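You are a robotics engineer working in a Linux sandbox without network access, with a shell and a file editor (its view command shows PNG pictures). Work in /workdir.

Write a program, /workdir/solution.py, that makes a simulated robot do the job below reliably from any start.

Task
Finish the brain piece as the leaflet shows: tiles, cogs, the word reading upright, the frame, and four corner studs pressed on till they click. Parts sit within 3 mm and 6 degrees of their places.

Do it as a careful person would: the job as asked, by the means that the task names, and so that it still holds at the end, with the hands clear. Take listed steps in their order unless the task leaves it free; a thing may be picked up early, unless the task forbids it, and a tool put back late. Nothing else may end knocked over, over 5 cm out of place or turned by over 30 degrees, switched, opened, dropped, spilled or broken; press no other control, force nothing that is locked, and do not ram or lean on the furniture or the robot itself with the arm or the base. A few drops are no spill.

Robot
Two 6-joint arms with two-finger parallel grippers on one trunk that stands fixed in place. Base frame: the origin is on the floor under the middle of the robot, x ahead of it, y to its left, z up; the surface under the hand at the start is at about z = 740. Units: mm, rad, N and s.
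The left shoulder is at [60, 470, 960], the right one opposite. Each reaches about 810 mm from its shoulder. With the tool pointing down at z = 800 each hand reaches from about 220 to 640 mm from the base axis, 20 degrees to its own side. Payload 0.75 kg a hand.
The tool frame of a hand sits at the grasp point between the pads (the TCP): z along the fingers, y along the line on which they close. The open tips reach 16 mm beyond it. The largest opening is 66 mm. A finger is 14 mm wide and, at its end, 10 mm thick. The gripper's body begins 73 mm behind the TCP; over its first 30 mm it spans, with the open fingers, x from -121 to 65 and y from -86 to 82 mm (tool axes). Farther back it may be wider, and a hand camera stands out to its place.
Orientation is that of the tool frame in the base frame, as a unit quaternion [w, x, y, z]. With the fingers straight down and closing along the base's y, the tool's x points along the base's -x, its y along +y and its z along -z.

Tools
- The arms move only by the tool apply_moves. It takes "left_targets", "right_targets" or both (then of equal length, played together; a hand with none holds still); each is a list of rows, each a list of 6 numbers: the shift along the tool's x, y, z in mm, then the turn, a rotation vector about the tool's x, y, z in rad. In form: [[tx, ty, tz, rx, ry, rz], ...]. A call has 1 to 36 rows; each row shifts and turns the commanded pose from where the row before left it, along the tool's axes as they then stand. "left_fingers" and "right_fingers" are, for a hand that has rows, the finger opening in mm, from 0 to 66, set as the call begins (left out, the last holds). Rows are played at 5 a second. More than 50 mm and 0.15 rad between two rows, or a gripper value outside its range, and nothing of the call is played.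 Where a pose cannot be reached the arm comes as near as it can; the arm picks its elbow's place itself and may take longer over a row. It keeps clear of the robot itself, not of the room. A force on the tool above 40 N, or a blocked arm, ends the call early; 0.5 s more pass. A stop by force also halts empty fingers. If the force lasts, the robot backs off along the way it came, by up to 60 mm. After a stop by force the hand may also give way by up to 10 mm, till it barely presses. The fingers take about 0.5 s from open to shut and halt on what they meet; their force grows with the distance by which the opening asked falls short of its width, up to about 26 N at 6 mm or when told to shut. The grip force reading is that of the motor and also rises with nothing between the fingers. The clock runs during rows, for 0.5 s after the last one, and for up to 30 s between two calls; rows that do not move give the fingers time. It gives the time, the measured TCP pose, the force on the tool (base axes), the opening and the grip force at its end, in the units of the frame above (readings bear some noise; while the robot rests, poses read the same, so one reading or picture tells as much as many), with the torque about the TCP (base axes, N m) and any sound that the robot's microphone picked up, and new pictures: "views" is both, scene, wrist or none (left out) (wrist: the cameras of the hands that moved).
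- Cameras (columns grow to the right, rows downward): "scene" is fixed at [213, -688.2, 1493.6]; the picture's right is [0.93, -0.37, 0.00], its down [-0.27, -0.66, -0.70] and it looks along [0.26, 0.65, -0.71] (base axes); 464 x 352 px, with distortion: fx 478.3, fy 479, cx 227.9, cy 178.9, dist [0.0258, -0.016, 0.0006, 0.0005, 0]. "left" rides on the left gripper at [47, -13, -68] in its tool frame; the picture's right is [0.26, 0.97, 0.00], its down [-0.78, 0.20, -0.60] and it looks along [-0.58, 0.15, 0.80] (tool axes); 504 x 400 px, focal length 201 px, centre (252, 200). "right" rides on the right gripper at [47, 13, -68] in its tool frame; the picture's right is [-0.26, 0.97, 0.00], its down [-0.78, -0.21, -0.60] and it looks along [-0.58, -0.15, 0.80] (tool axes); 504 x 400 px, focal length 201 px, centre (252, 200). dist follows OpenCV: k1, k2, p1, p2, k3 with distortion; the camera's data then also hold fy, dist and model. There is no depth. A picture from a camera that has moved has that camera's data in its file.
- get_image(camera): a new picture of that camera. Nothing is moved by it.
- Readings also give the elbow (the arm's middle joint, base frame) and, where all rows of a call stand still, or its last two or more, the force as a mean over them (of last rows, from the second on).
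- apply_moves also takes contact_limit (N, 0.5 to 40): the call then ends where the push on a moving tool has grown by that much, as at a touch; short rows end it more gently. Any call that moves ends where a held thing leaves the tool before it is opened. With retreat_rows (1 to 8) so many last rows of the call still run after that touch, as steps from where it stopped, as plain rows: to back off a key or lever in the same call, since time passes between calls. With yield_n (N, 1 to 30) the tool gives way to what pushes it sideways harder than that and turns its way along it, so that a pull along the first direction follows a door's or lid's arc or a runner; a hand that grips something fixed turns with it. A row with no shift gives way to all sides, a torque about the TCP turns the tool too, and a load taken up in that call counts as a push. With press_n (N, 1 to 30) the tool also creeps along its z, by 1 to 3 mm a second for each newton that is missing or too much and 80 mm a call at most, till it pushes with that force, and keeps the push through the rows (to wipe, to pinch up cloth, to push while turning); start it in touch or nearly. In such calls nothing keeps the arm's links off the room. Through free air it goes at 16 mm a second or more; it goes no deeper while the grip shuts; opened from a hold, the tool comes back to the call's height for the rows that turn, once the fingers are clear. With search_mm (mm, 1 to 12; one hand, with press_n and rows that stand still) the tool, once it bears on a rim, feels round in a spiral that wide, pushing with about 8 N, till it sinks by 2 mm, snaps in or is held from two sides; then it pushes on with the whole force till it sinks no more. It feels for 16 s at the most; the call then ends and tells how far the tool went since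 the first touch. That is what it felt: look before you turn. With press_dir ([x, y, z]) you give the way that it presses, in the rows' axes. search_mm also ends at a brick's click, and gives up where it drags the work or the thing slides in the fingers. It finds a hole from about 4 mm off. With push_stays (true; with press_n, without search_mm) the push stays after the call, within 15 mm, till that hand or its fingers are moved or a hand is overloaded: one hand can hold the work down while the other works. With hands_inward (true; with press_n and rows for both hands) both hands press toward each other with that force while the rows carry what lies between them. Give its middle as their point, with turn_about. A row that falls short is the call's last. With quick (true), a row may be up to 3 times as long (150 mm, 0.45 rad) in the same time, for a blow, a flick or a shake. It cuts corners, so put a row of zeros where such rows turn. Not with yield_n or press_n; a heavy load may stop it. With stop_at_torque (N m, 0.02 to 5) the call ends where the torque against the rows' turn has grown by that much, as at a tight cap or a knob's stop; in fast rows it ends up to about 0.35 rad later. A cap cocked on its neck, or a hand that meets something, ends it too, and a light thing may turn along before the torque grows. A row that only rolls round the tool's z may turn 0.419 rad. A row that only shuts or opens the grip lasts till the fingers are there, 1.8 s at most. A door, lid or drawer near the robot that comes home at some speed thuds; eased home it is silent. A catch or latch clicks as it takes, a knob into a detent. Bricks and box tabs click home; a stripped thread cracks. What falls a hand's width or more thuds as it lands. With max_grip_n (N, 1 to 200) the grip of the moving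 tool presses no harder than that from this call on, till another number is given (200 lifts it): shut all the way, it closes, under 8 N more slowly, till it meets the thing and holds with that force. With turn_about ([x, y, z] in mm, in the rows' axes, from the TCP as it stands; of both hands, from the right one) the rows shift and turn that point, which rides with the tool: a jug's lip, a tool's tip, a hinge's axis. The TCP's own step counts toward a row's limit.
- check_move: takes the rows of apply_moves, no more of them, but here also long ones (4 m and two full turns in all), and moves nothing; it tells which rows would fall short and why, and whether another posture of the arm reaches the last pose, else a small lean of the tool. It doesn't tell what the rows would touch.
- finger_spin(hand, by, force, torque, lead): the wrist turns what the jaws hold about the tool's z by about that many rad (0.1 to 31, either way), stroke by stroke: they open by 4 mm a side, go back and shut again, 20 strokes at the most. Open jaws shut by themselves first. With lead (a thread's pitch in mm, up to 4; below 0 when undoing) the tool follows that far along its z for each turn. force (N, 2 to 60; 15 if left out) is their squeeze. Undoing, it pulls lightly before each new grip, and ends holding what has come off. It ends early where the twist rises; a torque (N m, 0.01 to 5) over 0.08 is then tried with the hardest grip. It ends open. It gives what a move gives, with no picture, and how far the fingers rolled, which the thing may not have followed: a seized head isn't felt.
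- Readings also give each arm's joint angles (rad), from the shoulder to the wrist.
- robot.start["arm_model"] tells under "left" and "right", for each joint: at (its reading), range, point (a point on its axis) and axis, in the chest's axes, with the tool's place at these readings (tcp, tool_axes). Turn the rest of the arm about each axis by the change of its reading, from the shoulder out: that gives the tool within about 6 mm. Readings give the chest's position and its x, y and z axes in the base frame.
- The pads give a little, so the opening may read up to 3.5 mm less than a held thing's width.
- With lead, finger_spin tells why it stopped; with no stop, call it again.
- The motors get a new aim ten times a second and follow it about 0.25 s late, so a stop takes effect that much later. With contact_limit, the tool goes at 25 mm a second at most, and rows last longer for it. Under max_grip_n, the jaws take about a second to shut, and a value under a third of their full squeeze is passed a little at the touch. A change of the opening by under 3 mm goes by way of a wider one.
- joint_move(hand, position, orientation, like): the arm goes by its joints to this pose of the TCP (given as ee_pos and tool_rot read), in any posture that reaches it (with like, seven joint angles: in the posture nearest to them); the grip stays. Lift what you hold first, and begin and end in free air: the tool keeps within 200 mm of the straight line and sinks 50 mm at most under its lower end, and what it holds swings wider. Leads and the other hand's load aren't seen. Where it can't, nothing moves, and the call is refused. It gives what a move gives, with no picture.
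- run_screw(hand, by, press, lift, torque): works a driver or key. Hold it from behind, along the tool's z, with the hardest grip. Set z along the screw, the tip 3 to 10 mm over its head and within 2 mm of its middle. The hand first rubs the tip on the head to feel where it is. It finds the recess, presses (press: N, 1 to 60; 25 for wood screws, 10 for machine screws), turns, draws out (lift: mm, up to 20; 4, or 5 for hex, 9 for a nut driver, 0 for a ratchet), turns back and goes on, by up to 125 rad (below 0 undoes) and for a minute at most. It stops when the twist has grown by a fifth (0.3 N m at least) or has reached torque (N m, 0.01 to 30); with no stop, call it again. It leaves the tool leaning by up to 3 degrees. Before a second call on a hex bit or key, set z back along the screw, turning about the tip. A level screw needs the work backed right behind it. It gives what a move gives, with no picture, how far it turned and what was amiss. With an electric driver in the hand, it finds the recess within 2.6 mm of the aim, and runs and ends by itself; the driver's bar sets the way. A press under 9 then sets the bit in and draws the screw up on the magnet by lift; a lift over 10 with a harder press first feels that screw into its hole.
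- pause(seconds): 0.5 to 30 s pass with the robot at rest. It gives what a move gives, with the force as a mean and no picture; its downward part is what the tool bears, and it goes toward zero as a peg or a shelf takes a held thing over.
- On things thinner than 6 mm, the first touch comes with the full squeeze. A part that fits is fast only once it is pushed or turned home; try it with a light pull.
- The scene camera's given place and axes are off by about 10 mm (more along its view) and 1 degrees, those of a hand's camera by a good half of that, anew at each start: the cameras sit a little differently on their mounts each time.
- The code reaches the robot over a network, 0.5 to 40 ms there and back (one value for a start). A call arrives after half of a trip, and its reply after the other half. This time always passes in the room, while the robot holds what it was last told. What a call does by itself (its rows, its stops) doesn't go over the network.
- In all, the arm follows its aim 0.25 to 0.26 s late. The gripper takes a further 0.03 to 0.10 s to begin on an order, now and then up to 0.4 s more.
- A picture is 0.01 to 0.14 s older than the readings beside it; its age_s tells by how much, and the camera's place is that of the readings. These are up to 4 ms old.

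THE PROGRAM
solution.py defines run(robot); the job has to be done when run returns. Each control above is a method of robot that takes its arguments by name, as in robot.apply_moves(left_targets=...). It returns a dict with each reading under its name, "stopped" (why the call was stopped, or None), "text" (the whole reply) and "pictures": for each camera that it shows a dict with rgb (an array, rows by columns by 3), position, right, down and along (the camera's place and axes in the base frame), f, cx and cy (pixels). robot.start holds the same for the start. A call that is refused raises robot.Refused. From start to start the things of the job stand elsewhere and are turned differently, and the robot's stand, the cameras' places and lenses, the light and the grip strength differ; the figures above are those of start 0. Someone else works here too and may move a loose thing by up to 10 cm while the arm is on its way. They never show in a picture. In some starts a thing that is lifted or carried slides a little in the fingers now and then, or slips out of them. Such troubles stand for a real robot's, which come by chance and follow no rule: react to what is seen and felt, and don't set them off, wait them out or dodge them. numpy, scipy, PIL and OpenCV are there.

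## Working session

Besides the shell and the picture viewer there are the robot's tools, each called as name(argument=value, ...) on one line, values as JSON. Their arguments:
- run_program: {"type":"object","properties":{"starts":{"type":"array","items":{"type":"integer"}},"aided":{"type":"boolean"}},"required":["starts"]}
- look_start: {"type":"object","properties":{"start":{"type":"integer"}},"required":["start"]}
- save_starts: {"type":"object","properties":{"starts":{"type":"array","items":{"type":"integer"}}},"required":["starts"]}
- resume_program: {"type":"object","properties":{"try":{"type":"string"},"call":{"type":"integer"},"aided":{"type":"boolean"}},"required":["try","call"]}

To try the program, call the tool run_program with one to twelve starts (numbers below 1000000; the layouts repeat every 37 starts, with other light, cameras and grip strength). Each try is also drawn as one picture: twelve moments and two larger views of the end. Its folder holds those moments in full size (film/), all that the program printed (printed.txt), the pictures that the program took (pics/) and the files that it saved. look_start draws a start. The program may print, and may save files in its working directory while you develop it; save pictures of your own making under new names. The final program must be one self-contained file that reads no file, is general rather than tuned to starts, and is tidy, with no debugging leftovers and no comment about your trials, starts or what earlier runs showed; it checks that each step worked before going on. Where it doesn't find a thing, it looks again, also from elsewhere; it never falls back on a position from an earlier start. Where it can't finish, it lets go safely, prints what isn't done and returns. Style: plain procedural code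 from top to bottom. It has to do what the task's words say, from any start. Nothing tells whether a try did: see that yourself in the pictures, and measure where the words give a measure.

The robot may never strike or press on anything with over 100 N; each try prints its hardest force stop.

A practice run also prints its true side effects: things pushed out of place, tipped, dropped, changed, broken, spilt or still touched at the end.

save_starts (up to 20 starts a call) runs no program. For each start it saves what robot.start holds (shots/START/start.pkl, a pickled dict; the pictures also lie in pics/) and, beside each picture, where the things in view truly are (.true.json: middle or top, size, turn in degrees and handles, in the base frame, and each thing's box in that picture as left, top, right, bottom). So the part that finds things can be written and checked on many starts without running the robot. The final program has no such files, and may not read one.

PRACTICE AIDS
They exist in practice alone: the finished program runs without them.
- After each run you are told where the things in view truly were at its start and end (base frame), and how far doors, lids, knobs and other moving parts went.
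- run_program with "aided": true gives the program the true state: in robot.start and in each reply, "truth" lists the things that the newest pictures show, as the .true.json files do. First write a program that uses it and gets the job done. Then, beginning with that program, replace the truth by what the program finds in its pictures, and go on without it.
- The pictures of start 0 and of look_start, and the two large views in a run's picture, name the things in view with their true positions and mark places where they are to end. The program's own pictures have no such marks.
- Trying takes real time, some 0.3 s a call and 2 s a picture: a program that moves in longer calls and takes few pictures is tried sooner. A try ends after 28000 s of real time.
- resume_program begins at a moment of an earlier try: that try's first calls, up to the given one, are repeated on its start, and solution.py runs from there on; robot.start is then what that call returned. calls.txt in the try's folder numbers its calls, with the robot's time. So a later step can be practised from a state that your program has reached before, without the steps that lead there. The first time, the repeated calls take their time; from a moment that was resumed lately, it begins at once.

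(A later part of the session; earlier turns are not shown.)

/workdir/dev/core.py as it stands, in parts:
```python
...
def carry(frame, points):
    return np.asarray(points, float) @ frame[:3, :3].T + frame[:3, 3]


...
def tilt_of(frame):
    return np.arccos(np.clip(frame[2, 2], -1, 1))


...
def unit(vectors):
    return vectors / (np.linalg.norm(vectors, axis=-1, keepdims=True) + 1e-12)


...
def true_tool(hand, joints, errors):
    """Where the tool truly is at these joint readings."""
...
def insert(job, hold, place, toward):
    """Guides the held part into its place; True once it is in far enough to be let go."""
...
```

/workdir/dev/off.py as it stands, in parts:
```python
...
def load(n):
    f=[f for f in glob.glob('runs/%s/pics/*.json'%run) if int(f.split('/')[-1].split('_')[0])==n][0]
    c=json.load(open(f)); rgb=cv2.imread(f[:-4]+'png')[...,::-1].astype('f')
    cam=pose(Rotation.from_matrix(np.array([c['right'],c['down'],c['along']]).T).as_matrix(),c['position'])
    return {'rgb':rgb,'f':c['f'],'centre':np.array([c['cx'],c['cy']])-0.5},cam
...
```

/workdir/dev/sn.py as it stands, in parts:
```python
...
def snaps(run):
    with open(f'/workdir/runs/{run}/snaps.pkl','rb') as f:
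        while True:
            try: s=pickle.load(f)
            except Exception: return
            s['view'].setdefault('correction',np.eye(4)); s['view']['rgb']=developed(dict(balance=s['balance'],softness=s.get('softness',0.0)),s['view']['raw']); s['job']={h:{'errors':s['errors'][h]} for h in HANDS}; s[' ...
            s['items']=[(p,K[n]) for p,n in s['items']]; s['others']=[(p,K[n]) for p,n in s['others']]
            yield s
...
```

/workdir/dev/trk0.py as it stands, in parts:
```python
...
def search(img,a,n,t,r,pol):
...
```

```bash
cd /workdir && cat src/40_fit.py src/50_calib.py | head -420
```

```text
# ---------------------------------------------------------------- fitting shapes to pictures

def developed(arm, raw):
    """A camera's picture with its softness and its colour cast taken out."""
    rgb = raw.astype(np.float32)
    return np.maximum(rgb + arm["softness"] * (rgb - cv2.GaussianBlur(rgb, (0, 0), 1.5)), 0) * arm["balance"]


def make_view(job, hand, picture):
    """A picture with the joint readings that belong to it."""
    arm = job[hand]
    axes = Rotation.from_matrix(np.array([picture[name] for name in ("right", "down", "along")]).T).as_matrix()
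    tool = pose(axes @ MOUNT[hand][:3, :3].T, forward(hand, arm["joints"])[:3, 3])
    arm["joints"] = backward(hand, tool)
    return {"hand": hand, "joints": arm["joints"], "width": arm["width"], "raw": picture["rgb"],
            "rgb": developed(arm, picture["rgb"]), "correction": np.eye(4),
            "f": picture["f"], "centre": np.array([picture["cx"], picture["cy"]]) - 0.5}


def view_tool(job, view):
    return view["correction"] @ true_tool(view["hand"], view["joints"], job[view["hand"]]["errors"])


def view_camera(job, view):
    return view_tool(job, view) @ camera_mount(view["hand"], job[view["hand"]]["errors"])


def project(view, points):
    return view["f"] * points[..., :2] / np.maximum(points[..., 2:], 1e-3) + view["centre"]


def in_picture(view, points, margin=3):
    pixels, size = project(view, points), np.array(view["rgb"].shape[1::-1])
    return (points[..., 2] > 10) & np.all((pixels > margin) & (pixels < size - 1 - margin), axis=-1)


def hidden(eye, points, solids, margin=0.0):
    """Which points lie behind any of the solids, each grown by the margin."""
    out = np.zeros(len(points), bool)
    for planes in solids:
        at_eye = planes[:, :3] @ eye + planes[:, 3] - margin
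        at_point = points @ planes[:, :3].T + planes[:, 3] - margin
        crossing = at_eye / (at_eye - at_point + 1e-12)
        enters = np.where((at_eye > 0) & (at_point <= 0), crossing, 0).max(1)
        leaves = np.where((at_eye <= 0) & (at_point > 0), crossing, 1).min(1)
        out |= (enters < leaves) & ~((at_eye > 0) & (at_point > 0)).any(1)
    return out


def ramp(value, low, high):
    return np.clip((value - low) / (high - low), 0, 1)


def likeness(rgb, tint):
    """How well colours match a tint, from 0 to 1."""
    red, green, blue = np.moveaxis(rgb + 6, -1, 0)
    if tint == RED:
        return ramp(1 - np.maximum(green, blue) / red, 0.30, 0.45)
    if tint == TEAL:
        return ramp(1 - red / np.minimum(green, blue), 0.10, 0.28)
    if tint == GOLD:
        return ramp(1 - blue / green, 0.38, 0.55) * ramp(green / red, 0.52, 0.66)
    return ramp(blue / red, 0.68, 0.85)


def visible_edges(view, model, frame, blocks, margin):
    """The samples of a shape that a camera sees; frame and blocks are given in the camera's frame."""
    eye = inverse(frame)[:3, 3]
    toward = eye - model["point"]
    front, behind = ((toward * model[name]).sum(1) > 0 for name in ("face", "other"))
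    crease = front & behind & (model["face"] != model["other"]).any(1)
    index = np.flatnonzero((front != behind) | (front & behind & model["sharp"]))
    index = index[in_picture(view, carry(frame, model["point"][index]))]
    index = index[~hidden(eye, model["point"][index], model["solids"], -0.2)]
    points = carry(frame, model["point"][index])
    keep = ~hidden(np.zeros(3), points, blocks, margin)
    index, points = index[keep], points[keep]
    along = np.where(front[index, None], 1, -1) * model["along"][index] @ frame[:3, :3].T
    pixels = project(view, points)
    tangent = unit(project(view, points + 0.05 * along) - pixels)
    return {"index": index, "point": points, "pixel": pixels, "tangent": tangent,
            "normal": np.c_[-tangent[:, 1], tangent[:, 0]],
            "tint": np.where(crease[index], ANY, model["tint"][index])}


def edge_strength(view, edges, reach):
    """The evidence for each edge sample at half-pixel steps along its outward normal."""
    steps = np.arange(-reach - 2, reach + 2.01, 0.5)
    colours = 0
    for aside in (-0.8, 0.8):
        at = (edges["pixel"] + aside * edges["tangent"])[:, None] + steps[:, None] * edges["normal"][:, None]
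        colours = colours + 0.5 * cv2.remap(view["rgb"], at.astype(np.float32), None, cv2.INTER_CUBIC,
                                            borderMode=cv2.BORDER_REPLICATE)
    change = colours[:, 5:-3] - colours[:, 3:-5]
    slope = np.linalg.norm(change, axis=2) / np.sqrt(3)
    inner, outer = np.maximum(colours[:, 1:-7], 0), np.maximum(colours[:, 7:-1], 0)
    belief = np.ones_like(slope)
    for tint in np.unique(edges["tint"]):
        rows = edges["tint"] == tint
        if tint in (LIGHT, DARK):
            belief[rows] = change[rows].sum(2) * (1 if tint == DARK else -1) > 0
        elif tint != ANY:
            belief[rows] = 0.04 + np.maximum(likeness(inner[rows], tint) - likeness(outer[rows], tint), 0)
    return steps[4:-4], slope, belief * slope / (slope + 4 + 0.06 * np.maximum(colours[:, 4:-4].mean(2), 0))


def find_edges(view, edges, reach):
    """For each sample, how far along its normal the edge lies, and how sure that is."""
    steps, slope, belief = edge_strength(view, edges, reach)
    peak = np.zeros(slope.shape, bool)
    peak[:, 1:-1] = (slope[:, 1:-1] >= slope[:, :-2]) & (slope[:, 1:-1] > slope[:, 2:])
    score = peak * belief
    best = np.clip(np.argmax(score * np.exp(-0.8 * (steps / reach) ** 2), 1), 1, len(steps) - 2)
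    rows = np.arange(len(best))
    low, top, high = slope[rows, best - 1], slope[rows, best], slope[rows, best + 1]
    offset = steps[best] + 0.25 * np.clip((low - high) / (low - 2 * top + high - 1e-6), -1, 1)
    return offset, score[rows, best] * (top > 2.5)


def overall_match(matches, along):
    """The samples' mean match, lowered where the edges of one direction are missing."""
    weights = (along @ ring((0, 0), 1, 0, 12)[:, :2].T) ** 2
    weakest = ((matches @ weights + 3 * matches.mean()) / (weights.sum(0) + 3)).min()
    return float(min(matches.mean(), weakest + 0.15))


def fit_shape(model, frame, sights, expected, stiffness, reaches):
    """Moves a shape till its edges lie on those of the pictures.

    Each sight is a view, its camera's pose, the solids in the way and their margin. The stiffness
    (an inverse covariance, in the shape's axes) holds the shape to its expected pose.
    """
    result = {"pose": frame, "information": np.zeros((6, 6)), "match": 0.0, "count": 0}
    for reach in reaches:
        found = []
        for view, camera, blocks, margin in sights:
            edges = visible_edges(view, model, inverse(camera) @ frame, blocks, margin)
            if len(edges["index"]):
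                offset, sure = find_edges(view, edges, reach)
                found.append((view, inverse(camera), edges["index"], edges["normal"],
                              edges["pixel"] + offset[:, None] * edges["normal"], sure))
        if not found:
            return dict(result, match=0.0, count=0)
        sure = np.concatenate([item[5] for item in found])
        for _ in range(3):
            slopes, misses = [], []
            for view, to_camera, index, normal, target, _ in found:
                in_camera, local = to_camera @ frame, model["point"][index]
                points = carry(in_camera, local)
                misses.append(((target - project(view, points)) * normal).sum(1))
                pull = np.c_[normal, -(normal * points[:, :2]).sum(1) / points[:, 2]] * view["f"] / points[:, 2:]
                pull = pull @ in_camera[:3, :3]
                slopes.append(np.c_[pull, np.cross(local, pull)])
            slopes, misses = np.vstack(slopes), np.concatenate(misses)
            weight = sure / (1 + (misses / (0.22 * reach)) ** 2) / (0.2 * reach) ** 2
            weight *= min(1, 80 / len(sure))
            information = slopes.T @ (weight[:, None] * slopes)
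            pulled = slopes.T @ (weight * misses) + stiffness @ untwist(inverse(frame) @ expected)
            frame = frame @ twist(np.linalg.solve(information + stiffness, pulled))
        along = model["along"][np.concatenate([item[2] for item in found])] @ frame[:2, :3].T
        result = {"pose": frame, "information": information, "count": len(sure),
                  "match": overall_match(np.minimum(sure / 0.4, 1) * np.exp(-0.5 * (misses / 0.7) ** 2), along)}
    return result


def held_to(spread):
    return np.diag(1 / np.array(spread, float) ** 2)


def sight_of(job, view, others=(), margin=1.0):
    """A view as fit_shape takes it, with the fingers and other (pose, shape) things in the way."""
    camera = view_camera(job, view)
    to_camera = inverse(camera_mount(view["hand"], job[view["hand"]]["errors"]))
    blocks = [moved_solid(to_camera, planes) for planes in finger_solids(view["width"])]
    for frame, model in others:
        blocks += [moved_solid(inverse(camera) @ frame, planes) for planes in model["solids"]]
    return view, camera, blocks, margin


def edge_votes(model, frame, shifts, sight, gradients):
    """How well a shape's outline lies on a picture's edges after each of many shifts."""
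    view, camera, blocks, margin = sight
    edges = visible_edges(view, model, inverse(camera) @ frame, blocks, margin)
    if not len(edges["index"]):
        return np.zeros(len(shifts)), 0
    at = project(view, edges["point"] + (shifts @ camera[:3, :3])[:, None]).astype(np.float32)
    across = sum(cv2.remap(gradient, at, None, cv2.INTER_LINEAR) * edges["normal"][:, axis, None]
                 for axis, gradient in enumerate(gradients))
    slope = np.linalg.norm(across, axis=2)
    return (slope / (slope + 12)).sum(1), len(edges["index"])


def locate(model, frames, shifts, sights, stiffness, tries=3):
    """The best fit of a shape, begun from the likeliest of many turns and shifts."""
    smooth = [cv2.GaussianBlur(sight[0]["rgb"], (0, 0), 1.0) for sight in sights]
    gradients = [[cv2.Sobel(picture, -1, *axis, scale=1 / 8) for axis in ((1, 0), (0, 1))] for picture in smooth]
    starts = []
    for frame in frames:
        votes, counts = zip(*(edge_votes(model, frame, shifts, *pair) for pair in zip(sights, gradients)))
        votes = sum(votes) / (sum(counts) + 5)
        starts.append((votes.max(), shift(*shifts[np.argmax(votes)]) @ frame))
    fits = [fit_shape(model, frame, sights, frame, stiffness, (4, 3, 3, 2, 2))
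            for _, frame in sorted(starts, key=lambda start: -start[0])[:tries]]
    return max(fits, key=lambda fit: fit["match"])


def shift_grid(reach, step, heights=(0,)):
    steps = np.arange(-reach, reach + 0.01, step)
    return np.array([(x, y, z) for x in steps for y in steps for z in heights], float)


def mark_match(kind, frame, sights):
    """How well a part's mark shows where this pose puts it, or None if no view faces it."""
    scores = []
    for view, camera, blocks, margin in sights:
        in_camera = inverse(camera) @ frame
        points = carry(in_camera, kind["mark"]["point"])
        shown = in_picture(view, points) & ~hidden(np.zeros(3), points, blocks, margin)
        if -unit(points.mean(0)) @ in_camera[:3, :3] @ kind["mark"]["face"] > 0.22 and shown.mean() > 0.7:
            at = project(view, points[None, shown]).astype(np.float32)
            shades = cv2.remap(view["rgb"], at, None, cv2.INTER_LINEAR)[0].mean(1)
            shades, wanted = (values - values.mean()
                              for values in (shades / shades.mean(), kind["mark"]["shade"][shown]))
            scores.append(shades @ unit(wanted) / np.sqrt(shades @ shades + 0.01 * len(shades)))
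    return max(scores, default=None)


def is_printed(kind):
    return bool(kind["mark"]) and not kind["round"]


def print_match(kind, frame, sights):
    """How well a block's letters or flower show in a pose; fair for other parts, and where no view faces them."""
    score = mark_match(kind, frame, sights) if is_printed(kind) else None
    return 0.5 if score is None else score


def worth(kind, fit, sights):
    """A fit's match, checked by what is printed on the part, since printed lines can pass for edges."""
    return fit["match"] + 0.6 * (print_match(kind, fit["pose"], sights) - 0.5)


def by_print(kind, fit, starts, sights, stiffness):
    """Mends a fit that has taken printed lines for edges, from the start that shows the print best."""
    score = print_match(kind, fit["pose"], sights)
    if score >= 0.5:
        return fit
    open_sights = [(view, camera, [], margin) for view, camera, _, margin in sights]
    start = max(starts, key=lambda frame: mark_match(kind, frame, open_sights) or 0)
    other = fit_shape(kind, start, sights, start, stiffness, (4, 3, 3, 2, 2))
    note("  LETTERS %.2f -> %.2f, match %.2f -> %.2f" % (score, mark_match(kind, other["pose"], sights) or 0, fit["match"], other["match"]), (inverse(fit["pose"]) @ other["pose"])[:3, 3])  #DBG
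    clearer = (mark_match(kind, other["pose"], sights) or 0) > max(score + 0.15, 0.4)
    return other if clearer or worth(kind, other, sights) > worth(kind, fit, sights) + 0.4 else fit


# ---------------------------------------------------------------- maps of the table

MAP_LOW, MAP_HIGH = np.array([160.0, -680.0]), np.array([880.0, 680.0])


def map_grid(cell):
    return np.meshgrid(*(np.arange(low, high, cell) for low, high in zip(MAP_LOW, MAP_HIGH)),
                       indexing="ij", sparse=True)


def table_map(job, view, z, cell, others=(), slant=2.1):
    """A view laid flat on the plane at height z (rows along x, columns along y), and where it holds."""
    _, camera, blocks, _ = sight_of(job, view, others)
    rows, columns = view["rgb"].shape[:2]
    grid = np.dstack(np.meshgrid(np.arange(0, columns, 4), np.arange(0, rows, 4))) + 1.5
    rays = unit(np.dstack([(grid - view["centre"]) / view["f"], np.ones(grid.shape[:2])]).reshape(-1, 3))
    sinking = -rays @ camera[2, :3]
    ends = rays * (camera[2, 3] - z) / np.maximum(sinking, 0.1)[:, None]
    free = (sinking > 1 / slant) & ~hidden(np.zeros(3), ends, blocks, 2.5)
    free = cv2.resize(np.uint8(free.reshape(grid.shape[:2])), (columns, rows), interpolation=cv2.INTER_NEAREST)
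    lens = np.array([[view["f"], 0, view["centre"][0]], [0, view["f"], view["centre"][1]], [0, 0, 1]])
    warp = lens @ (inverse(camera) @ [[0, cell, MAP_LOW[0]], [cell, 0, MAP_LOW[1]], [0, 0, z], [0, 0, 1]])[:3]
    x, y = map_grid(cell)
    flat, valid = (cv2.warpPerspective(picture, warp, (y.size, x.size), flags=cv2.WARP_INVERSE_MAP | way)
                   for picture, way in ((view["rgb"], cv2.INTER_LINEAR), (free, cv2.INTER_NEAREST)))
    return flat, (valid > 0) & (np.hypot(x - camera[0, 3], y - camera[1, 3]) < slant * (camera[2, 3] - z))


def match_pattern(flat, valid, cell, pattern, size, yaws):
    """Where a pattern (a function of u and v, 0 where it tells nothing) best fits a map."""
    best = (-1.0, None)
    valid = valid.astype(np.float32)
    flat = flat.astype(np.float32) * valid
    x, y = np.meshgrid(*[np.arange(-size, size + 1) * cell] * 2, indexing="ij")
    for yaw in yaws:
        wanted = pattern(x * np.cos(yaw) + y * np.sin(yaw), y * np.cos(yaw) - x * np.sin(yaw)).astype(np.float32)
        used = (wanted != 0).astype(np.float32)
        count, sum_a, sum_aa, sum_b, sum_bb, sum_ab = (
            cv2.filter2D(a, -1, b, borderType=cv2.BORDER_CONSTANT) for a, b in (
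                (valid, used), (flat, used), (flat * flat, used), (valid, wanted), (valid, wanted ** 2),
                (flat, wanted)))
        count = np.maximum(count, 1)
        spread = np.maximum(sum_aa - sum_a ** 2 / count, 0.02 * count) * np.maximum(sum_bb - sum_b ** 2 / count, 1)
        score = (sum_ab - sum_a * sum_b / count) / np.sqrt(spread) * np.sqrt(count / used.sum())
        at = np.unravel_index(np.argmax(score), score.shape)
        if score[at] > best[0]:
            best = (float(score[at]), (*(MAP_LOW + np.array(at) * cell), yaw))
    return best


def panel_pattern(u, v):
    out = np.where(np.maximum(abs(u), abs(v)) < 100, 0.3, np.where(np.maximum(abs(u), abs(v)) < 112, 1.1, 0))
    out[(abs(u - 11.8) < 51) & (abs(v - 12) < 53)] = 1.7
    for centre in POCKETS.values():
        out[np.maximum(abs(u - centre[0]), abs(v - centre[1])) < 10] = 0.2
    for centre in AXLES.values():
        out[np.hypot(u - centre[0], v - centre[1]) < 7] = 1.2
    return out


def spot_panel(job, view, yaws):
    """A score and the panel's rough pose in one view."""
    flat, valid = table_map(job, view, PANEL_Z + 2, 4.0)
    score, (x, y, yaw) = match_pattern(np.log(flat.mean(2) + 25), valid, 4.0, panel_pattern, 40, yaws)
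    return score, level(x, y, PANEL_Z, yaw)


# ---------------------------------------------------------------- calibration

def measure_fingers(job, hand, views):
    """Finds how the camera sits on the hand, and how soft it is, from the open fingers, dark in every view."""
    brightest = np.sort([view["raw"].mean(2) for view in views], axis=0)[-2].astype(np.float32)
    limit = cv2.threshold(brightest.astype(np.uint8), 0, 255, cv2.THRESH_OTSU)[0]
    outline_only = cv2.GaussianBlur(np.float32(200) * (brightest > 0.8 * limit), (0, 0), 1)
    to_camera = frame_shift_matrix(inverse(MOUNT[hand]))
    stiffness, fit = to_camera.T @ held_to(ARM_SPREAD[6:12]) @ to_camera, {"pose": np.eye(4)}
    for gray, reaches in ((outline_only, (40, 40, 30, 20, 12, 8, 5)), (brightest, (3, 2, 2))):
        sight = (dict(views[0], rgb=np.dstack([gray] * 3)), MOUNT[hand], [], 0)
        fit = fit_shape(finger_shape(66.0), fit["pose"], [sight], np.eye(4), stiffness, reaches)
    if fit["match"] > 0.6:
        job[hand]["mount"] = inverse(fit["pose"]) @ MOUNT[hand]
        job[hand]["errors"][6:12] = untwist(inverse(MOUNT[hand]) @ job[hand]["mount"])
        edges = visible_edges(sight[0], finger_shape(66.0), inverse(job[hand]["mount"]), [], 0)
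        slope = edge_strength(sight[0], edges, 3)[1]
        job[hand]["softness"] = float(np.clip(4.8 - 18 * np.median(slope.max(1) / (slope.sum(1) + 1e-6)), 0, 2))
        note("SOFT", hand, "%.2f" % job[hand]["softness"])  #DBG
    return fit["match"] > 0.6


def calibration_misses(job, hand, errors, panel):
    """How badly an arm's errors and the panel's pose explain all that its camera has measured."""
    arm, mount = job[hand], camera_mount(hand, errors)
    misses = [untwist(mount @ inverse(arm["mount"])) / [0.4, 0.15, 0.4, 0.3 * DEG, 0.3 * DEG, 0.2 * DEG]]
    for joints, seen, root in arm["keys"]:
        misses.append(root @ untwist(mount @ seen @ inverse(panel) @ true_tool(hand, joints, errors)))
    return np.array(misses)


def calibrate(job, rounds=2):
    """Fits the errors of both arms and the panel's place to all key views."""
    size = len(ARM_SPREAD)
    scale = np.r_[ARM_SPREAD, ARM_SPREAD, 100, 100, 1]
    state = np.r_[job["left"]["errors"], job["right"]["errors"], job["panel"][:2, 3], yaw_of(job["panel"])]
    for _ in range(rounds):
        normal = np.diag(np.r_[np.ones(2 * size), 0.01, 0.01, 0.01])
        pull = np.r_[-state[:-3] / scale[:-3], 0, 0, 0]
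        for number, hand in enumerate(HANDS):
            if "mount" not in job[hand]:
                continue
            columns = np.r_[number * size:(number + 1) * size, 2 * size:2 * size + 3]
            tries = [state[columns] + nudge for nudge in np.vstack([0 * columns, np.diag(scale[columns] * 1e-4)])]
            misses = np.array([calibration_misses(job, hand, own[:-3], level(own[-3], own[-2], PANEL_Z, own[-1]))
                               for own in tries])
            weight = np.repeat(1 / np.sqrt(1 + (misses[0] ** 2).sum(1) / 20), 6)
            slopes = (misses[1:] - misses[0]).reshape(len(columns), -1) / 1e-4
            normal[np.ix_(columns, columns)] += (slopes * weight) @ slopes.T
            pull[columns] -= slopes @ (weight * misses[0].ravel())
        state = state + np.linalg.solve(normal, pull) * scale
    job["left"]["errors"], job["right"]["errors"] = state[:size], state[size:-3]
    job["panel"] = level(state[-3], state[-2], PANEL_Z, state[-1])


def track_panel(job, view, start, spread, reaches, others=()):
    """The panel's pose as one view shows it; spread tells how far off the tool may be."""
    to_tool = frame_shift_matrix(inverse(view_tool(job, view)) @ start)
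    stiffness = to_tool.T @ held_to([spread] * 3 + [spread * 0.2 * DEG] * 3) @ to_tool
    return fit_shape(job["panel shape"], start, [sight_of(job, view, others)], start, stiffness, reaches)


def add_key(job, view, fit):
    """Keeps a view of the panel for the calibration."""
    hand = view["hand"]
    seen = inverse(view_tool(job, view)) @ fit["pose"]
    to_panel = frame_shift_matrix(inverse(seen))
    information = to_panel.T @ fit["information"] @ to_panel + held_to([30] * 3 + [0.2] * 3)
    spread = np.linalg.inv(information) + np.diag(np.array([0.2] * 3 + [0.06 * DEG] * 3) ** 2)
    in_camera = inverse(view_camera(job, view)) @ fit["pose"]
    job[hand]["keys"].append((view["joints"], in_camera, np.linalg.cholesky(np.linalg.inv(spread)).T))
```

```bash
cd /workdir && grep -n "MAKE ROOM" -B3 -A24 runs/040_start1051/notes.txt | grep -v "lower" | cut -c1-200 | head -50; grep -n "STEP 9" -A70 runs/040_start1051/notes.txt | grep -v "    lower" | cut -c1-200 | head -30; cat dev/wrap.py; ls runs/*/notes.txt | wc -l
```

```text
261-224|381|545   check 0.95 n 224 l 0.87 True lift 0.6 [0.36 0.51 0.43 0.92 0.05 0.01] [0.94 0.92 0.95 0.95 0.42]
262-224|381|550   travel right 0 [585.72 -51.9  837.11]
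263-226|389|557   inspect stud True 0.74 [631.1  -77.36 754.11] tilt 0 yaw -0 False
264:226|389|557   MAKE ROOM True
265-226|389|557   travel right 0 [626.63 -78.56 819.05]
266-227|392|559   hover 0.61 n 32 l 0.50 [ 0.69 -0.21 -0.4 ] [ 0.   -0.   -0.01]
267-228|393|562   hover 0.51 n 10 l 0.50 [0.23 0.02 0.09] [0.   0.   0.01]
274-235|399|566   closed w 17.8 of 19.0 [ 0.2  -0.83  0.42] 24.5
275-236|400|569   held 0.81 n 33 w 17.8 l 0.50 [-0.03 -0.25 -0.05] [ 0.05 -0.09 -0.29]
276-236|400|569   travel right 0 [ 410.   -211.37  788.7 ]
277-237|406|575   held 0.87 n 33 w 17.8 l 0.50 [-0.03 -0.09 -0.02] [ 0.15 -0.   -0.07]
285-245|414|584 STEP 5 teal bar
286-245|414|585   travel right 0 [ 310. -400.  980.]
287-246|419|588 ASTRAY right [-3.24 25.93  4.78  1.33 -6.09 -3.72]
288-247|420|589   travel left 0 [517.21 275.26 920.  ]
586:501|824|1111 STEP 9 stud
587-501|824|1111   travel left 0 [648.64 154.2  837.11]
588-503|829|1118   inspect stud True 0.74 [645.65 102.75 754.15] tilt 0 yaw -0 False
589-503|829|1118   plan left final True gap 5 rough False tip 0 lean 35 35 reach 574 560 [423.25  94.32 796.93]
590-503|829|1118   travel left 0 [642.23 104.73 819.34]
591-504|831|1121   hover 0.73 n 38 l 0.50 [ 0.73 -0.19 -1.02] [-0.04  0.01 -0.01]
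592-505|833|1123   hover 0.75 n 40 l 0.50 [ 0.31 -0.39 -0.08] [-0.01  0.    0.08]
601-514|840|1130   closed w 17.3 of 19.0 [-0.11  0.12 -0.56] 24.7
602-515|842|1133   held 0.79 n 28 w 17.3 l 0.50 [ 0.06 -0.49  0.18] [-0.36  0.26 -1.  ]
603-515|842|1134   travel left 0 [422.66  94.17 828.57]
604-516|848|1142   held 0.93 n 28 w 17.3 l 0.50 [-0.18 -0.2  -0.08] [ 0.4  -0.04 -0.67]
605-516|848|1142   panel 0.95 n 65 whole 0.68 [-0.08 -0.68  0.45] [-0.05 -0.03  0.06] [509.14   5.02]
619-529|858|1162   held 0.81 n 28 w 17.3 l 0.50 [-0.11 -0.47 -0.07] [ 0.22 -0.04 -0.51]
620-529|858|1162   close 0.99 n 25 [-0.18 -0.19 -0.72]
621-529|858|1162   left 3.0 tilt 0.6 [-0.04  0.53  2.99]
622-530|860|1166 HEARD snap
623-530|860|1166   pressed 6 [419.63  91.13 775.03] push 10.7 [-1.13  7.88  5.09 -0.13 -0.47  0.02] [ 0.    5.48  1.38  0.58 -0.37 -0.  ]
624-532|864|1172   travel left 0 [467.47 106.17 866.33]
625-534|870|1180   panel 0.86 n 404 whole 0.77 [-0.03  0.81  0.04] [ 0.04 -0.14  0.  ] [509.05   5.35]
626-534|870|1180   check 0.81 n 51 l 0.50 True lift 0.2 [ 0.36  0.18  0.21 -0.01  0.01  0.  ] [0.81 0.74 0.7  0.63 0.76]
627-534|870|1180 STEP 10 stud
628-534|870|1181   travel left 0 [310. 400. 980.]
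629-536|876|1186   travel right 0 [369.31 -90.77 831.3 ]
630-538|882|1193   inspect stud True 0.69 [ 386.16 -138.21  754.39] tilt 0 yaw -0 False
631-538|882|1193   plan left final True gap 5 rough False tip 0 lean 35 35 reach 572 536 [592.09  96.75 796.93]
632-538|882|1193   travel right 0 [ 310. -400.  980.]
633-540|886|1197   travel left 0 [ 384.19 -134.78  819.58]
634-541|891|1202   hover 0.77 n 38 l 0.50 [ 0.33 -0.43  0.27] [-0.01  0.   -0.04]
635-542|893|1204   hover 0.75 n 40 l 0.50 [0.13 0.11 0.19] [-0.03 -0.    0.  ]
645-550|899|1210   STALLED


# ======== dev wrapper
import pickle, time, os
ONLY = range(13)
CALLS = [0, 0.0, time.time()]
class Logged:
    def __init__(s, robot):
        s.r = robot; s.start = robot.start; s.Refused = robot.Refused; s.f = open('log.pkl', 'wb')
    def __getattr__(s, name):
        def call(**a):
            r = getattr(s.r, name)(**a); CALLS[0] += 1; CALLS[1] = r.get('time', CALLS[1])
            pickle.dump((name, a, {k: v for k, v in r.items() if k != 'pictures'}), s.f); s.f.flush()
            return r
        return call
np.set_printoptions(suppress=True, linewidth=200, precision=2)
def note(*a):
    with open('notes.txt', 'a') as f: print('%d|%.0f|%.0f' % (CALLS[0], CALLS[1], time.time() - CALLS[2]), *a, file=f)
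def snap(job, tag, view, items, others=()):
    name = lambda m: m.get('name', 'panel')
    with open('snaps.pkl', 'ab') as f:
        pickle.dump(dict(call=CALLS[0], tag=tag, view={k: v for k, v in view.items() if k != 'rgb'}, items=[(p, name(m)) for p, m in items], others=[(p, name(m)) for p, m in others],
                         errors={h: job[h]['errors'] for h in HANDS}, balance=job[view['hand']]['balance'], softness=job[view['hand']]['softness'], panel=job['panel']), f)
def checkpoint(job, number):
    pickle.dump({k: v for k, v in job.items() if k not in ('robot', 'reply')}, open('job%d.pkl' % number, 'wb'))
def keep(name, obj):
    pickle.dump(obj, open(name, 'wb'))
139
```

```bash
cd /workdir && cat > dev/picks.py <<'E'
import glob,re,pickle,numpy as np,sys
sys.path.insert(0,'dev')
import core as C
np.set_printoptions(suppress=True,precision=1,linewidth=200)
rows=[]
for f in sorted(glob.glob('runs/*/notes.txt')):
    if int(f.split('/')[1][:3])<int(sys.argv[1]): continue
    L=[l.rstrip() for l in open(f) if '    lower' not in l]
    try:
        sn=[];fh=open(f.replace('notes.txt','snaps.pkl'),'rb')
        while True:
            s=pickle.load(fh); s['view'].pop('raw',None); sn.append(s)
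    except EOFError: pass
    for i,l in enumerate(L):
        if 'closed w' not in l: continue
        call=int(l.split('|')[0])
        hv=[s for s in sn if s['tag']=='hover' and s['call']<call][-1]
        name=hv['items'][0][1]
        if name not in ('stud','small cog','large cog'): continue
        h=hv['view']['hand']; tool=C.true_tool(h,hv['view']['joints'],hv['errors'][h]); lean=180-C.tilt_of(tool)/C.DEG
        up=hv['items'][0][0][2,2]
        n=[re.search(r'hover ([\d.]+) n (\d+)',x).groups() for x in L[max(i-5,0):i] if 'hover' in x]
        after=L[i+1:i+8]; slip=[k for k,x in enumerate(after) if 'left the tool' in x]
        hd=[s for s in sn if s['tag']=='held' and s['call']==call+1]
        tip=None
        if hd:
            s=hd[0]; t=C.true_tool(h,s['view']['joints'],s['errors'][h]); tip=C.carry(t,C.TIP)-s['items'][0][0][:3,3]
            ah=C.unit(t[:3,2]*[1,1,0]) if lean>3 else -t[:3,0]; tip=np.array([tip@ah,tip[2]])
        w=float(re.search(r'closed w (-?[\d.]+)',l).group(1))
        rows.append((name,lean,up,w,slip,n,tip,f.split('/')[1],call))
for name in ('stud','small cog'):
  for lo,hi in ((0,12),(12,22),(22,32),(32,37),(37,60)):
    r=[x for x in rows if x[0]==name and lo<=x[1]<hi and x[2]>0.9]
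    print(name,lo,hi,len(r),'slip at lift',sum(x[4][:1]==[0] for x in r),'later',sum(bool(x[4]) and x[4][0]>0 for x in r),'empty',sum(x[3]<8 for x in r))
for x in rows:
    if x[0]=='stud' and (x[1]>32 or x[4] or x[3]<8): print('%.0f up %.1f w %.1f'%x[1:4],*x[4:])
E
timeout 550 python3 dev/picks.py 30
```

```text
stud 0 12 124 slip at lift 0 later 0 empty 0
stud 12 22 28 slip at lift 0 later 0 empty 0
stud 22 32 23 slip at lift 0 later 0 empty 0
stud 32 37 15 slip at lift 1 later 0 empty 0
stud 37 60 18 slip at lift 0 later 1 empty 5
small cog 0 12 17 slip at lift 0 later 0 empty 0
small cog 12 22 13 slip at lift 0 later 0 empty 0
small cog 22 32 3 slip at lift 0 later 0 empty 0
small cog 32 37 7 slip at lift 0 later 0 empty 0
small cog 37 60 10 slip at lift 0 later 0 empty 0
35 up 1.0 w 17.8 [] [('0.76', '38'), ('0.80', '40')] [1.5 5.7] 030_start136 443
40 up 1.0 w 17.8 [] [('0.68', '30'), ('0.84', '18')] [-0.5  5.4] 030_start136 478
40 up -1.0 w 17.7 [] [('0.88', '54'), ('0.86', '56')] [ 0.6 -6.4] 030_start139 415
45 up -0.0 w 17.5 [] [('0.68', '38'), ('0.66', '38')] [-4.2 -1.2] 030_start139 438
35 up 1.0 w 17.0 [0] [('0.80', '38'), ('0.85', '40')] [-0.6  8.6] 030_start139 582
34 up 1.0 w 17.4 [] [('0.80', '38'), ('0.87', '40')] [-0.8  6.6] 030_start139 596
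35 up 1.0 w 17.6 [] [('0.73', '38'), ('0.82', '40')] [0. 7.] 030_start140 416
45 up -1.0 w 18.2 [] [('0.50', '54'), ('0.49', '56')] [ 2.6 -7.4] 030_start141 505
40 up -1.0 w 17.5 [] [('0.74', '54'), ('0.76', '56')] [-0.6 -7.5] 030_start141 528
45 up -0.0 w 17.6 [] [('0.54', '38'), ('0.65', '38')] [-5.4 -2.2] 030_start141 552
40 up 1.0 w 17.6 [] [('0.79', '40'), ('0.85', '40')] [-0.9  6.4] 030_start143 489
40 up 1.0 w 17.4 [] [('0.78', '38'), ('0.87', '32')] [0.7 7.7] 030_start144 484
45 up 1.0 w 17.3 [] [('0.72', '38'), ('0.74', '40')] [-0.1  8.6] 031_start146 567
50 up 1.0 w 0.1 [] [('0.77', '40'), ('0.94', '42')] None 031_start149 448
50 up 1.0 w 0.0 [] [('0.90', '40'), ('0.96', '42')] None 031_start149 484
50 up 1.0 w 0.0 [] [('0.94', '40'), ('0.99', '42')] None 031_start149 518
50 up 1.0 w 0.0 [] [('0.97', '40'), ('0.95', '42')] None 031_start149 553
50 up 1.0 w 0.0 [] [('0.91', '40'), ('0.97', '42')] None 031_start149 567
50 up 1.0 w 16.7 [2] [('0.94', '40'), ('0.98', '42')] [-0.5 10.8] 031_start149 581
50 up 1.0 w 11.3 [] [('0.38', '40'), ('0.46', '42')] [ 1.9 13.1] 031_start149 615
45 up -0.0 w 28.7 [] [('0.62', '38'), ('0.75', '38')] None 031_start149 706
45 up 0.0 w 17.4 [] [('0.76', '38'), ('0.72', '38')] [-5.  -1.7] 031_start149 721
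50 up 1.0 w 17.2 [] [('0.87', '40'), ('0.85', '42')] [ 0.1 11.1] 031_start151 506
45 up -0.0 w 17.4 [] [('0.88', '38'), ('0.82', '38')] [-5.8 -1.9] 031_start151 611
40 up 1.0 w 17.2 [] [('0.82', '38'), ('0.94', '40')] [-1.1  7.5] 031_start153 513
35 up 1.0 w 17.6 [] [('0.78', '38'), ('0.81', '40')] [1.1 6.7] 031_start155 468
40 up 1.0 w 17.6 [] [('0.88', '40'), ('0.86', '40')] [2.6 7.7] 036_start149 441
35 up 1.0 w 17.5 [] [('0.80', '38'), ('0.81', '40')] [0.8 7.9] 036_start159 618
35 up 1.0 w 17.5 [] [('0.77', '38'), ('0.87', '40')] [2.1 5.1] 036_start161 503
35 up 1.0 w 17.5 [] [('0.79', '38'), ('0.84', '40')] [1.9 6.5] 036_start162 551
35 up 1.0 w 17.1 [] [('0.82', '38'), ('0.87', '40')] [3.8 8.7] 036_start163 522
40 up 1.0 w 17.5 [] [('0.78', '38'), ('0.85', '40')] [2.8 6.6] 040_start1043 597
35 up 1.0 w 17.6 [] [('0.84', '38'), ('0.82', '40')] [3.1 6.7] 040_start1047 505
40 up 1.0 w 17.8 [] [('0.61', '32'), ('0.51', '10')] [3.3 8.3] 040_start1051 235
35 up 1.0 w 17.3 [] [('0.73', '38'), ('0.75', '40')] [3.1 6.1] 040_start1051 514
35 up 1.0 w 17.5 [] [('0.77', '38'), ('0.75', '40')] [3.9 8.6] 040_start1051 552
34 up 1.0 w 17.7 [] [('0.76', '38'), ('0.78', '40')] [3.7 5.9] 040_start1061 412
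35 up 1.0 w 17.0 [] [('0.84', '38'), ('0.81', '40')] [2.2 6.7] 040_start1061 444
45 up 1.0 w 17.8 [] [('0.84', '40'), ('0.93', '42')] [2.7 4.7] 040_start1071 554
35 up 1.0 w 17.6 [] [('0.75', '38'), ('0.74', '40')] [2.4 4.1] 040_start1098 422
40 up 1.0 w 17.9 [] [('0.77', '32'), ('0.92', '15')] [2.2 8.3] 040_start1098 453
```

```bash
cd /workdir && cat > dev/mz.py <<'E'
import sys, cv2, numpy as np
ims=[]
for n in sys.argv[1:]:
    im=cv2.imread('runs/%s.png'%n.replace(':','/pics/')); im=cv2.resize(im[105:225,185:335],(500,400),interpolation=cv2.INTER_CUBIC)
    im=np.uint8(255*(im/255.)**0.7); cv2.putText(im,n,(4,16),0,0.55,(0,255,255),2); ims.append(im)
while len(ims)%3: ims.append(ims[0]*0)
cv2.imwrite('dev/a.png',np.vstack([np.hstack(ims[i:i+3]) for i in range(0,len(ims),3)]))
E
python3 dev/mz.py 042_start2013:580_left 040_start1051:515_left 040_start1051:553_left 042_start2013:969_right 040_start1051:236_right 040_start1098:454_right
```

```text
[ WARN:0@0.038] global loadsave.cpp:275 findDecoder imread_('runs/040_start1051/pics/515_left.png'): can't open/read file: check file path/integrity
Traceback (most recent call last):
  File "/workdir/dev/mz.py", line 4, in <module>
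    im=cv2.imread('runs/%s.png'%n.replace(':','/pics/')); im=cv2.resize(im[105:225,185:335],(500,400),interpolation=cv2.INTER_CUBIC)
                                                                        ~~^^^^^^^^^^^^^^^^^
TypeError: 'NoneType' object is not subscriptable
```

View /workdir/dev/a.png

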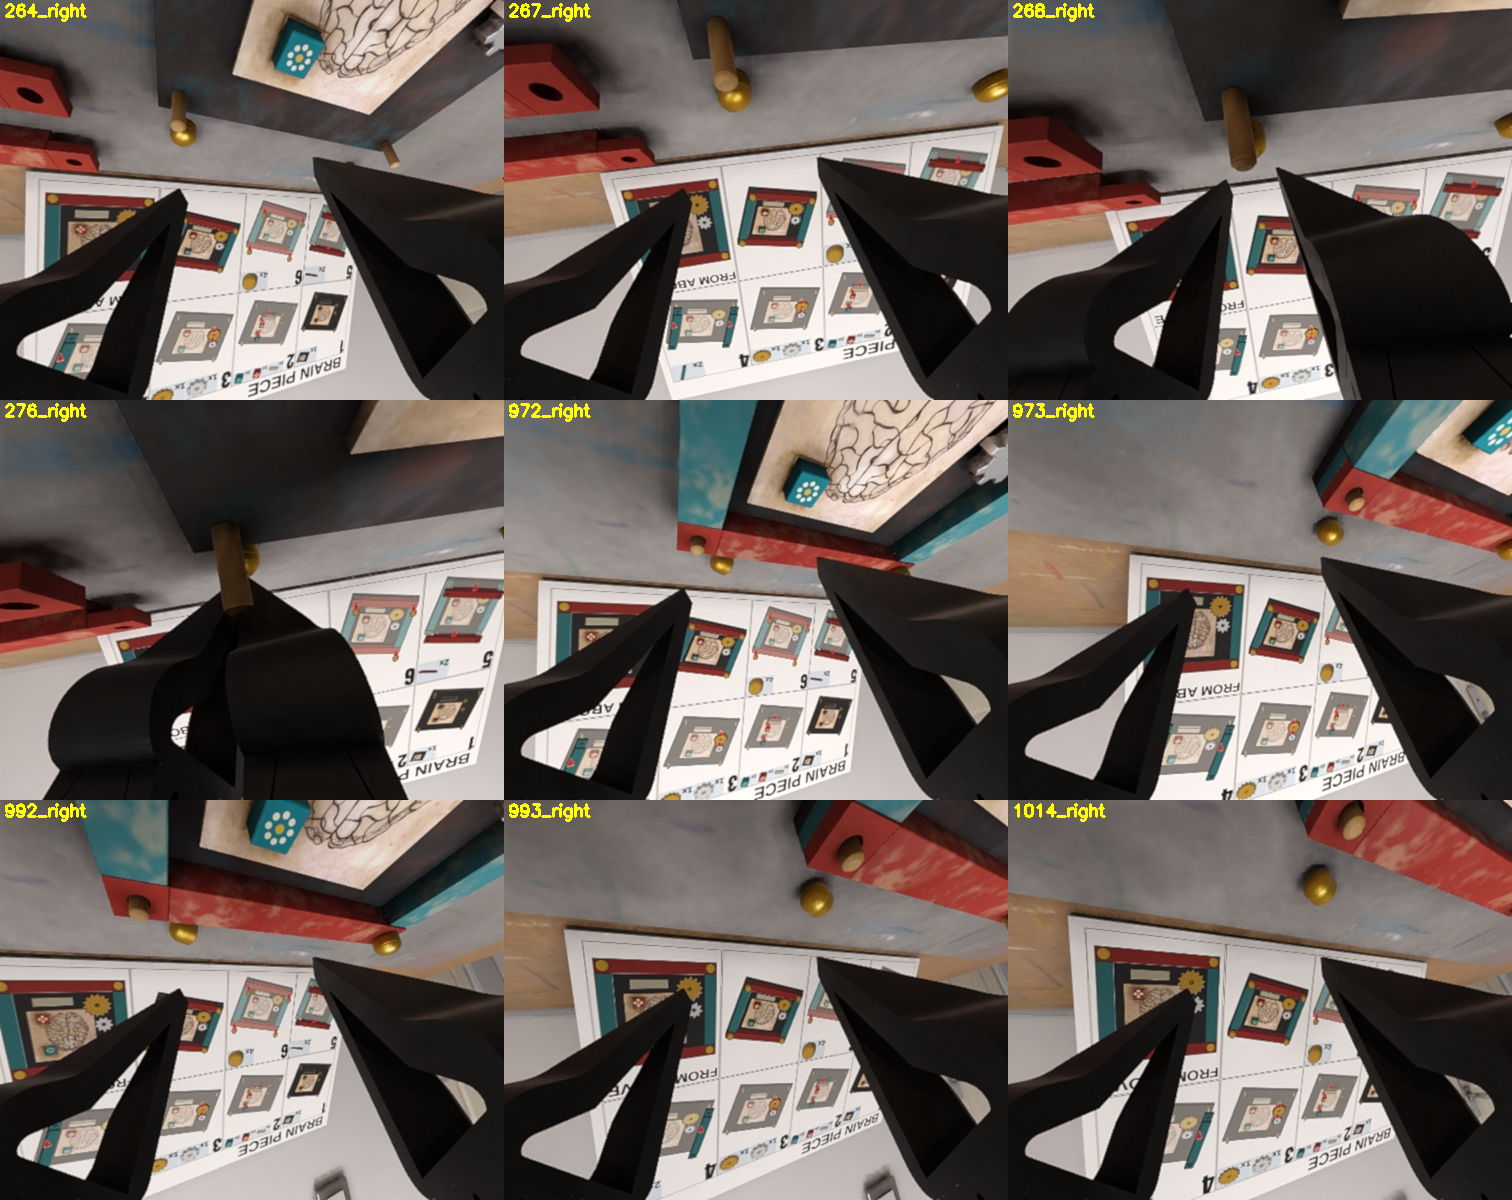

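```bash
cd /workdir && ls runs/040_start1051/pics | head -3; ls runs/040_start1051/pics | wc -l; cat > dev/mz.py <<'E'
import sys, cv2, numpy as np, os, pickle
ims=[]
for n in sys.argv[1:]:
    f='runs/%s.png'%n.replace(':','/pics/')
    if os.path.exists(f): im=cv2.imread(f)
    else:
        fh=open('runs/%s/snaps.pkl'%n.split(':')[0],'rb')
        while True:
            s=pickle.load(fh)
            if s['call']==int(n.split(':')[1].split('_')[0]): break
        im=s['view']['raw'][...,::-1]
    im=cv2.resize(im[105:225,185:335],(500,400),interpolation=cv2.INTER_CUBIC)
    im=np.uint8(255*(im/255.)**0.7); cv2.putText(im,n,(4,16),0,0.55,(0,255,255),2); ims.append(im)
while len(ims)%3: ims.append(ims[0]*0)
cv2.imwrite('dev/a.png',np.vstack([np.hstack(ims[i:i+3]) for i in range(0,len(ims),3)]))
E
python3 dev/mz.py 042_start2013:580_left 040_start1051:515_left 040_start1051:553_left 042_start2013:969_right 040_start1051:236_right 040_start1098:454_right
```

```text
000_left.json
000_left.png
000_right.json
402
```

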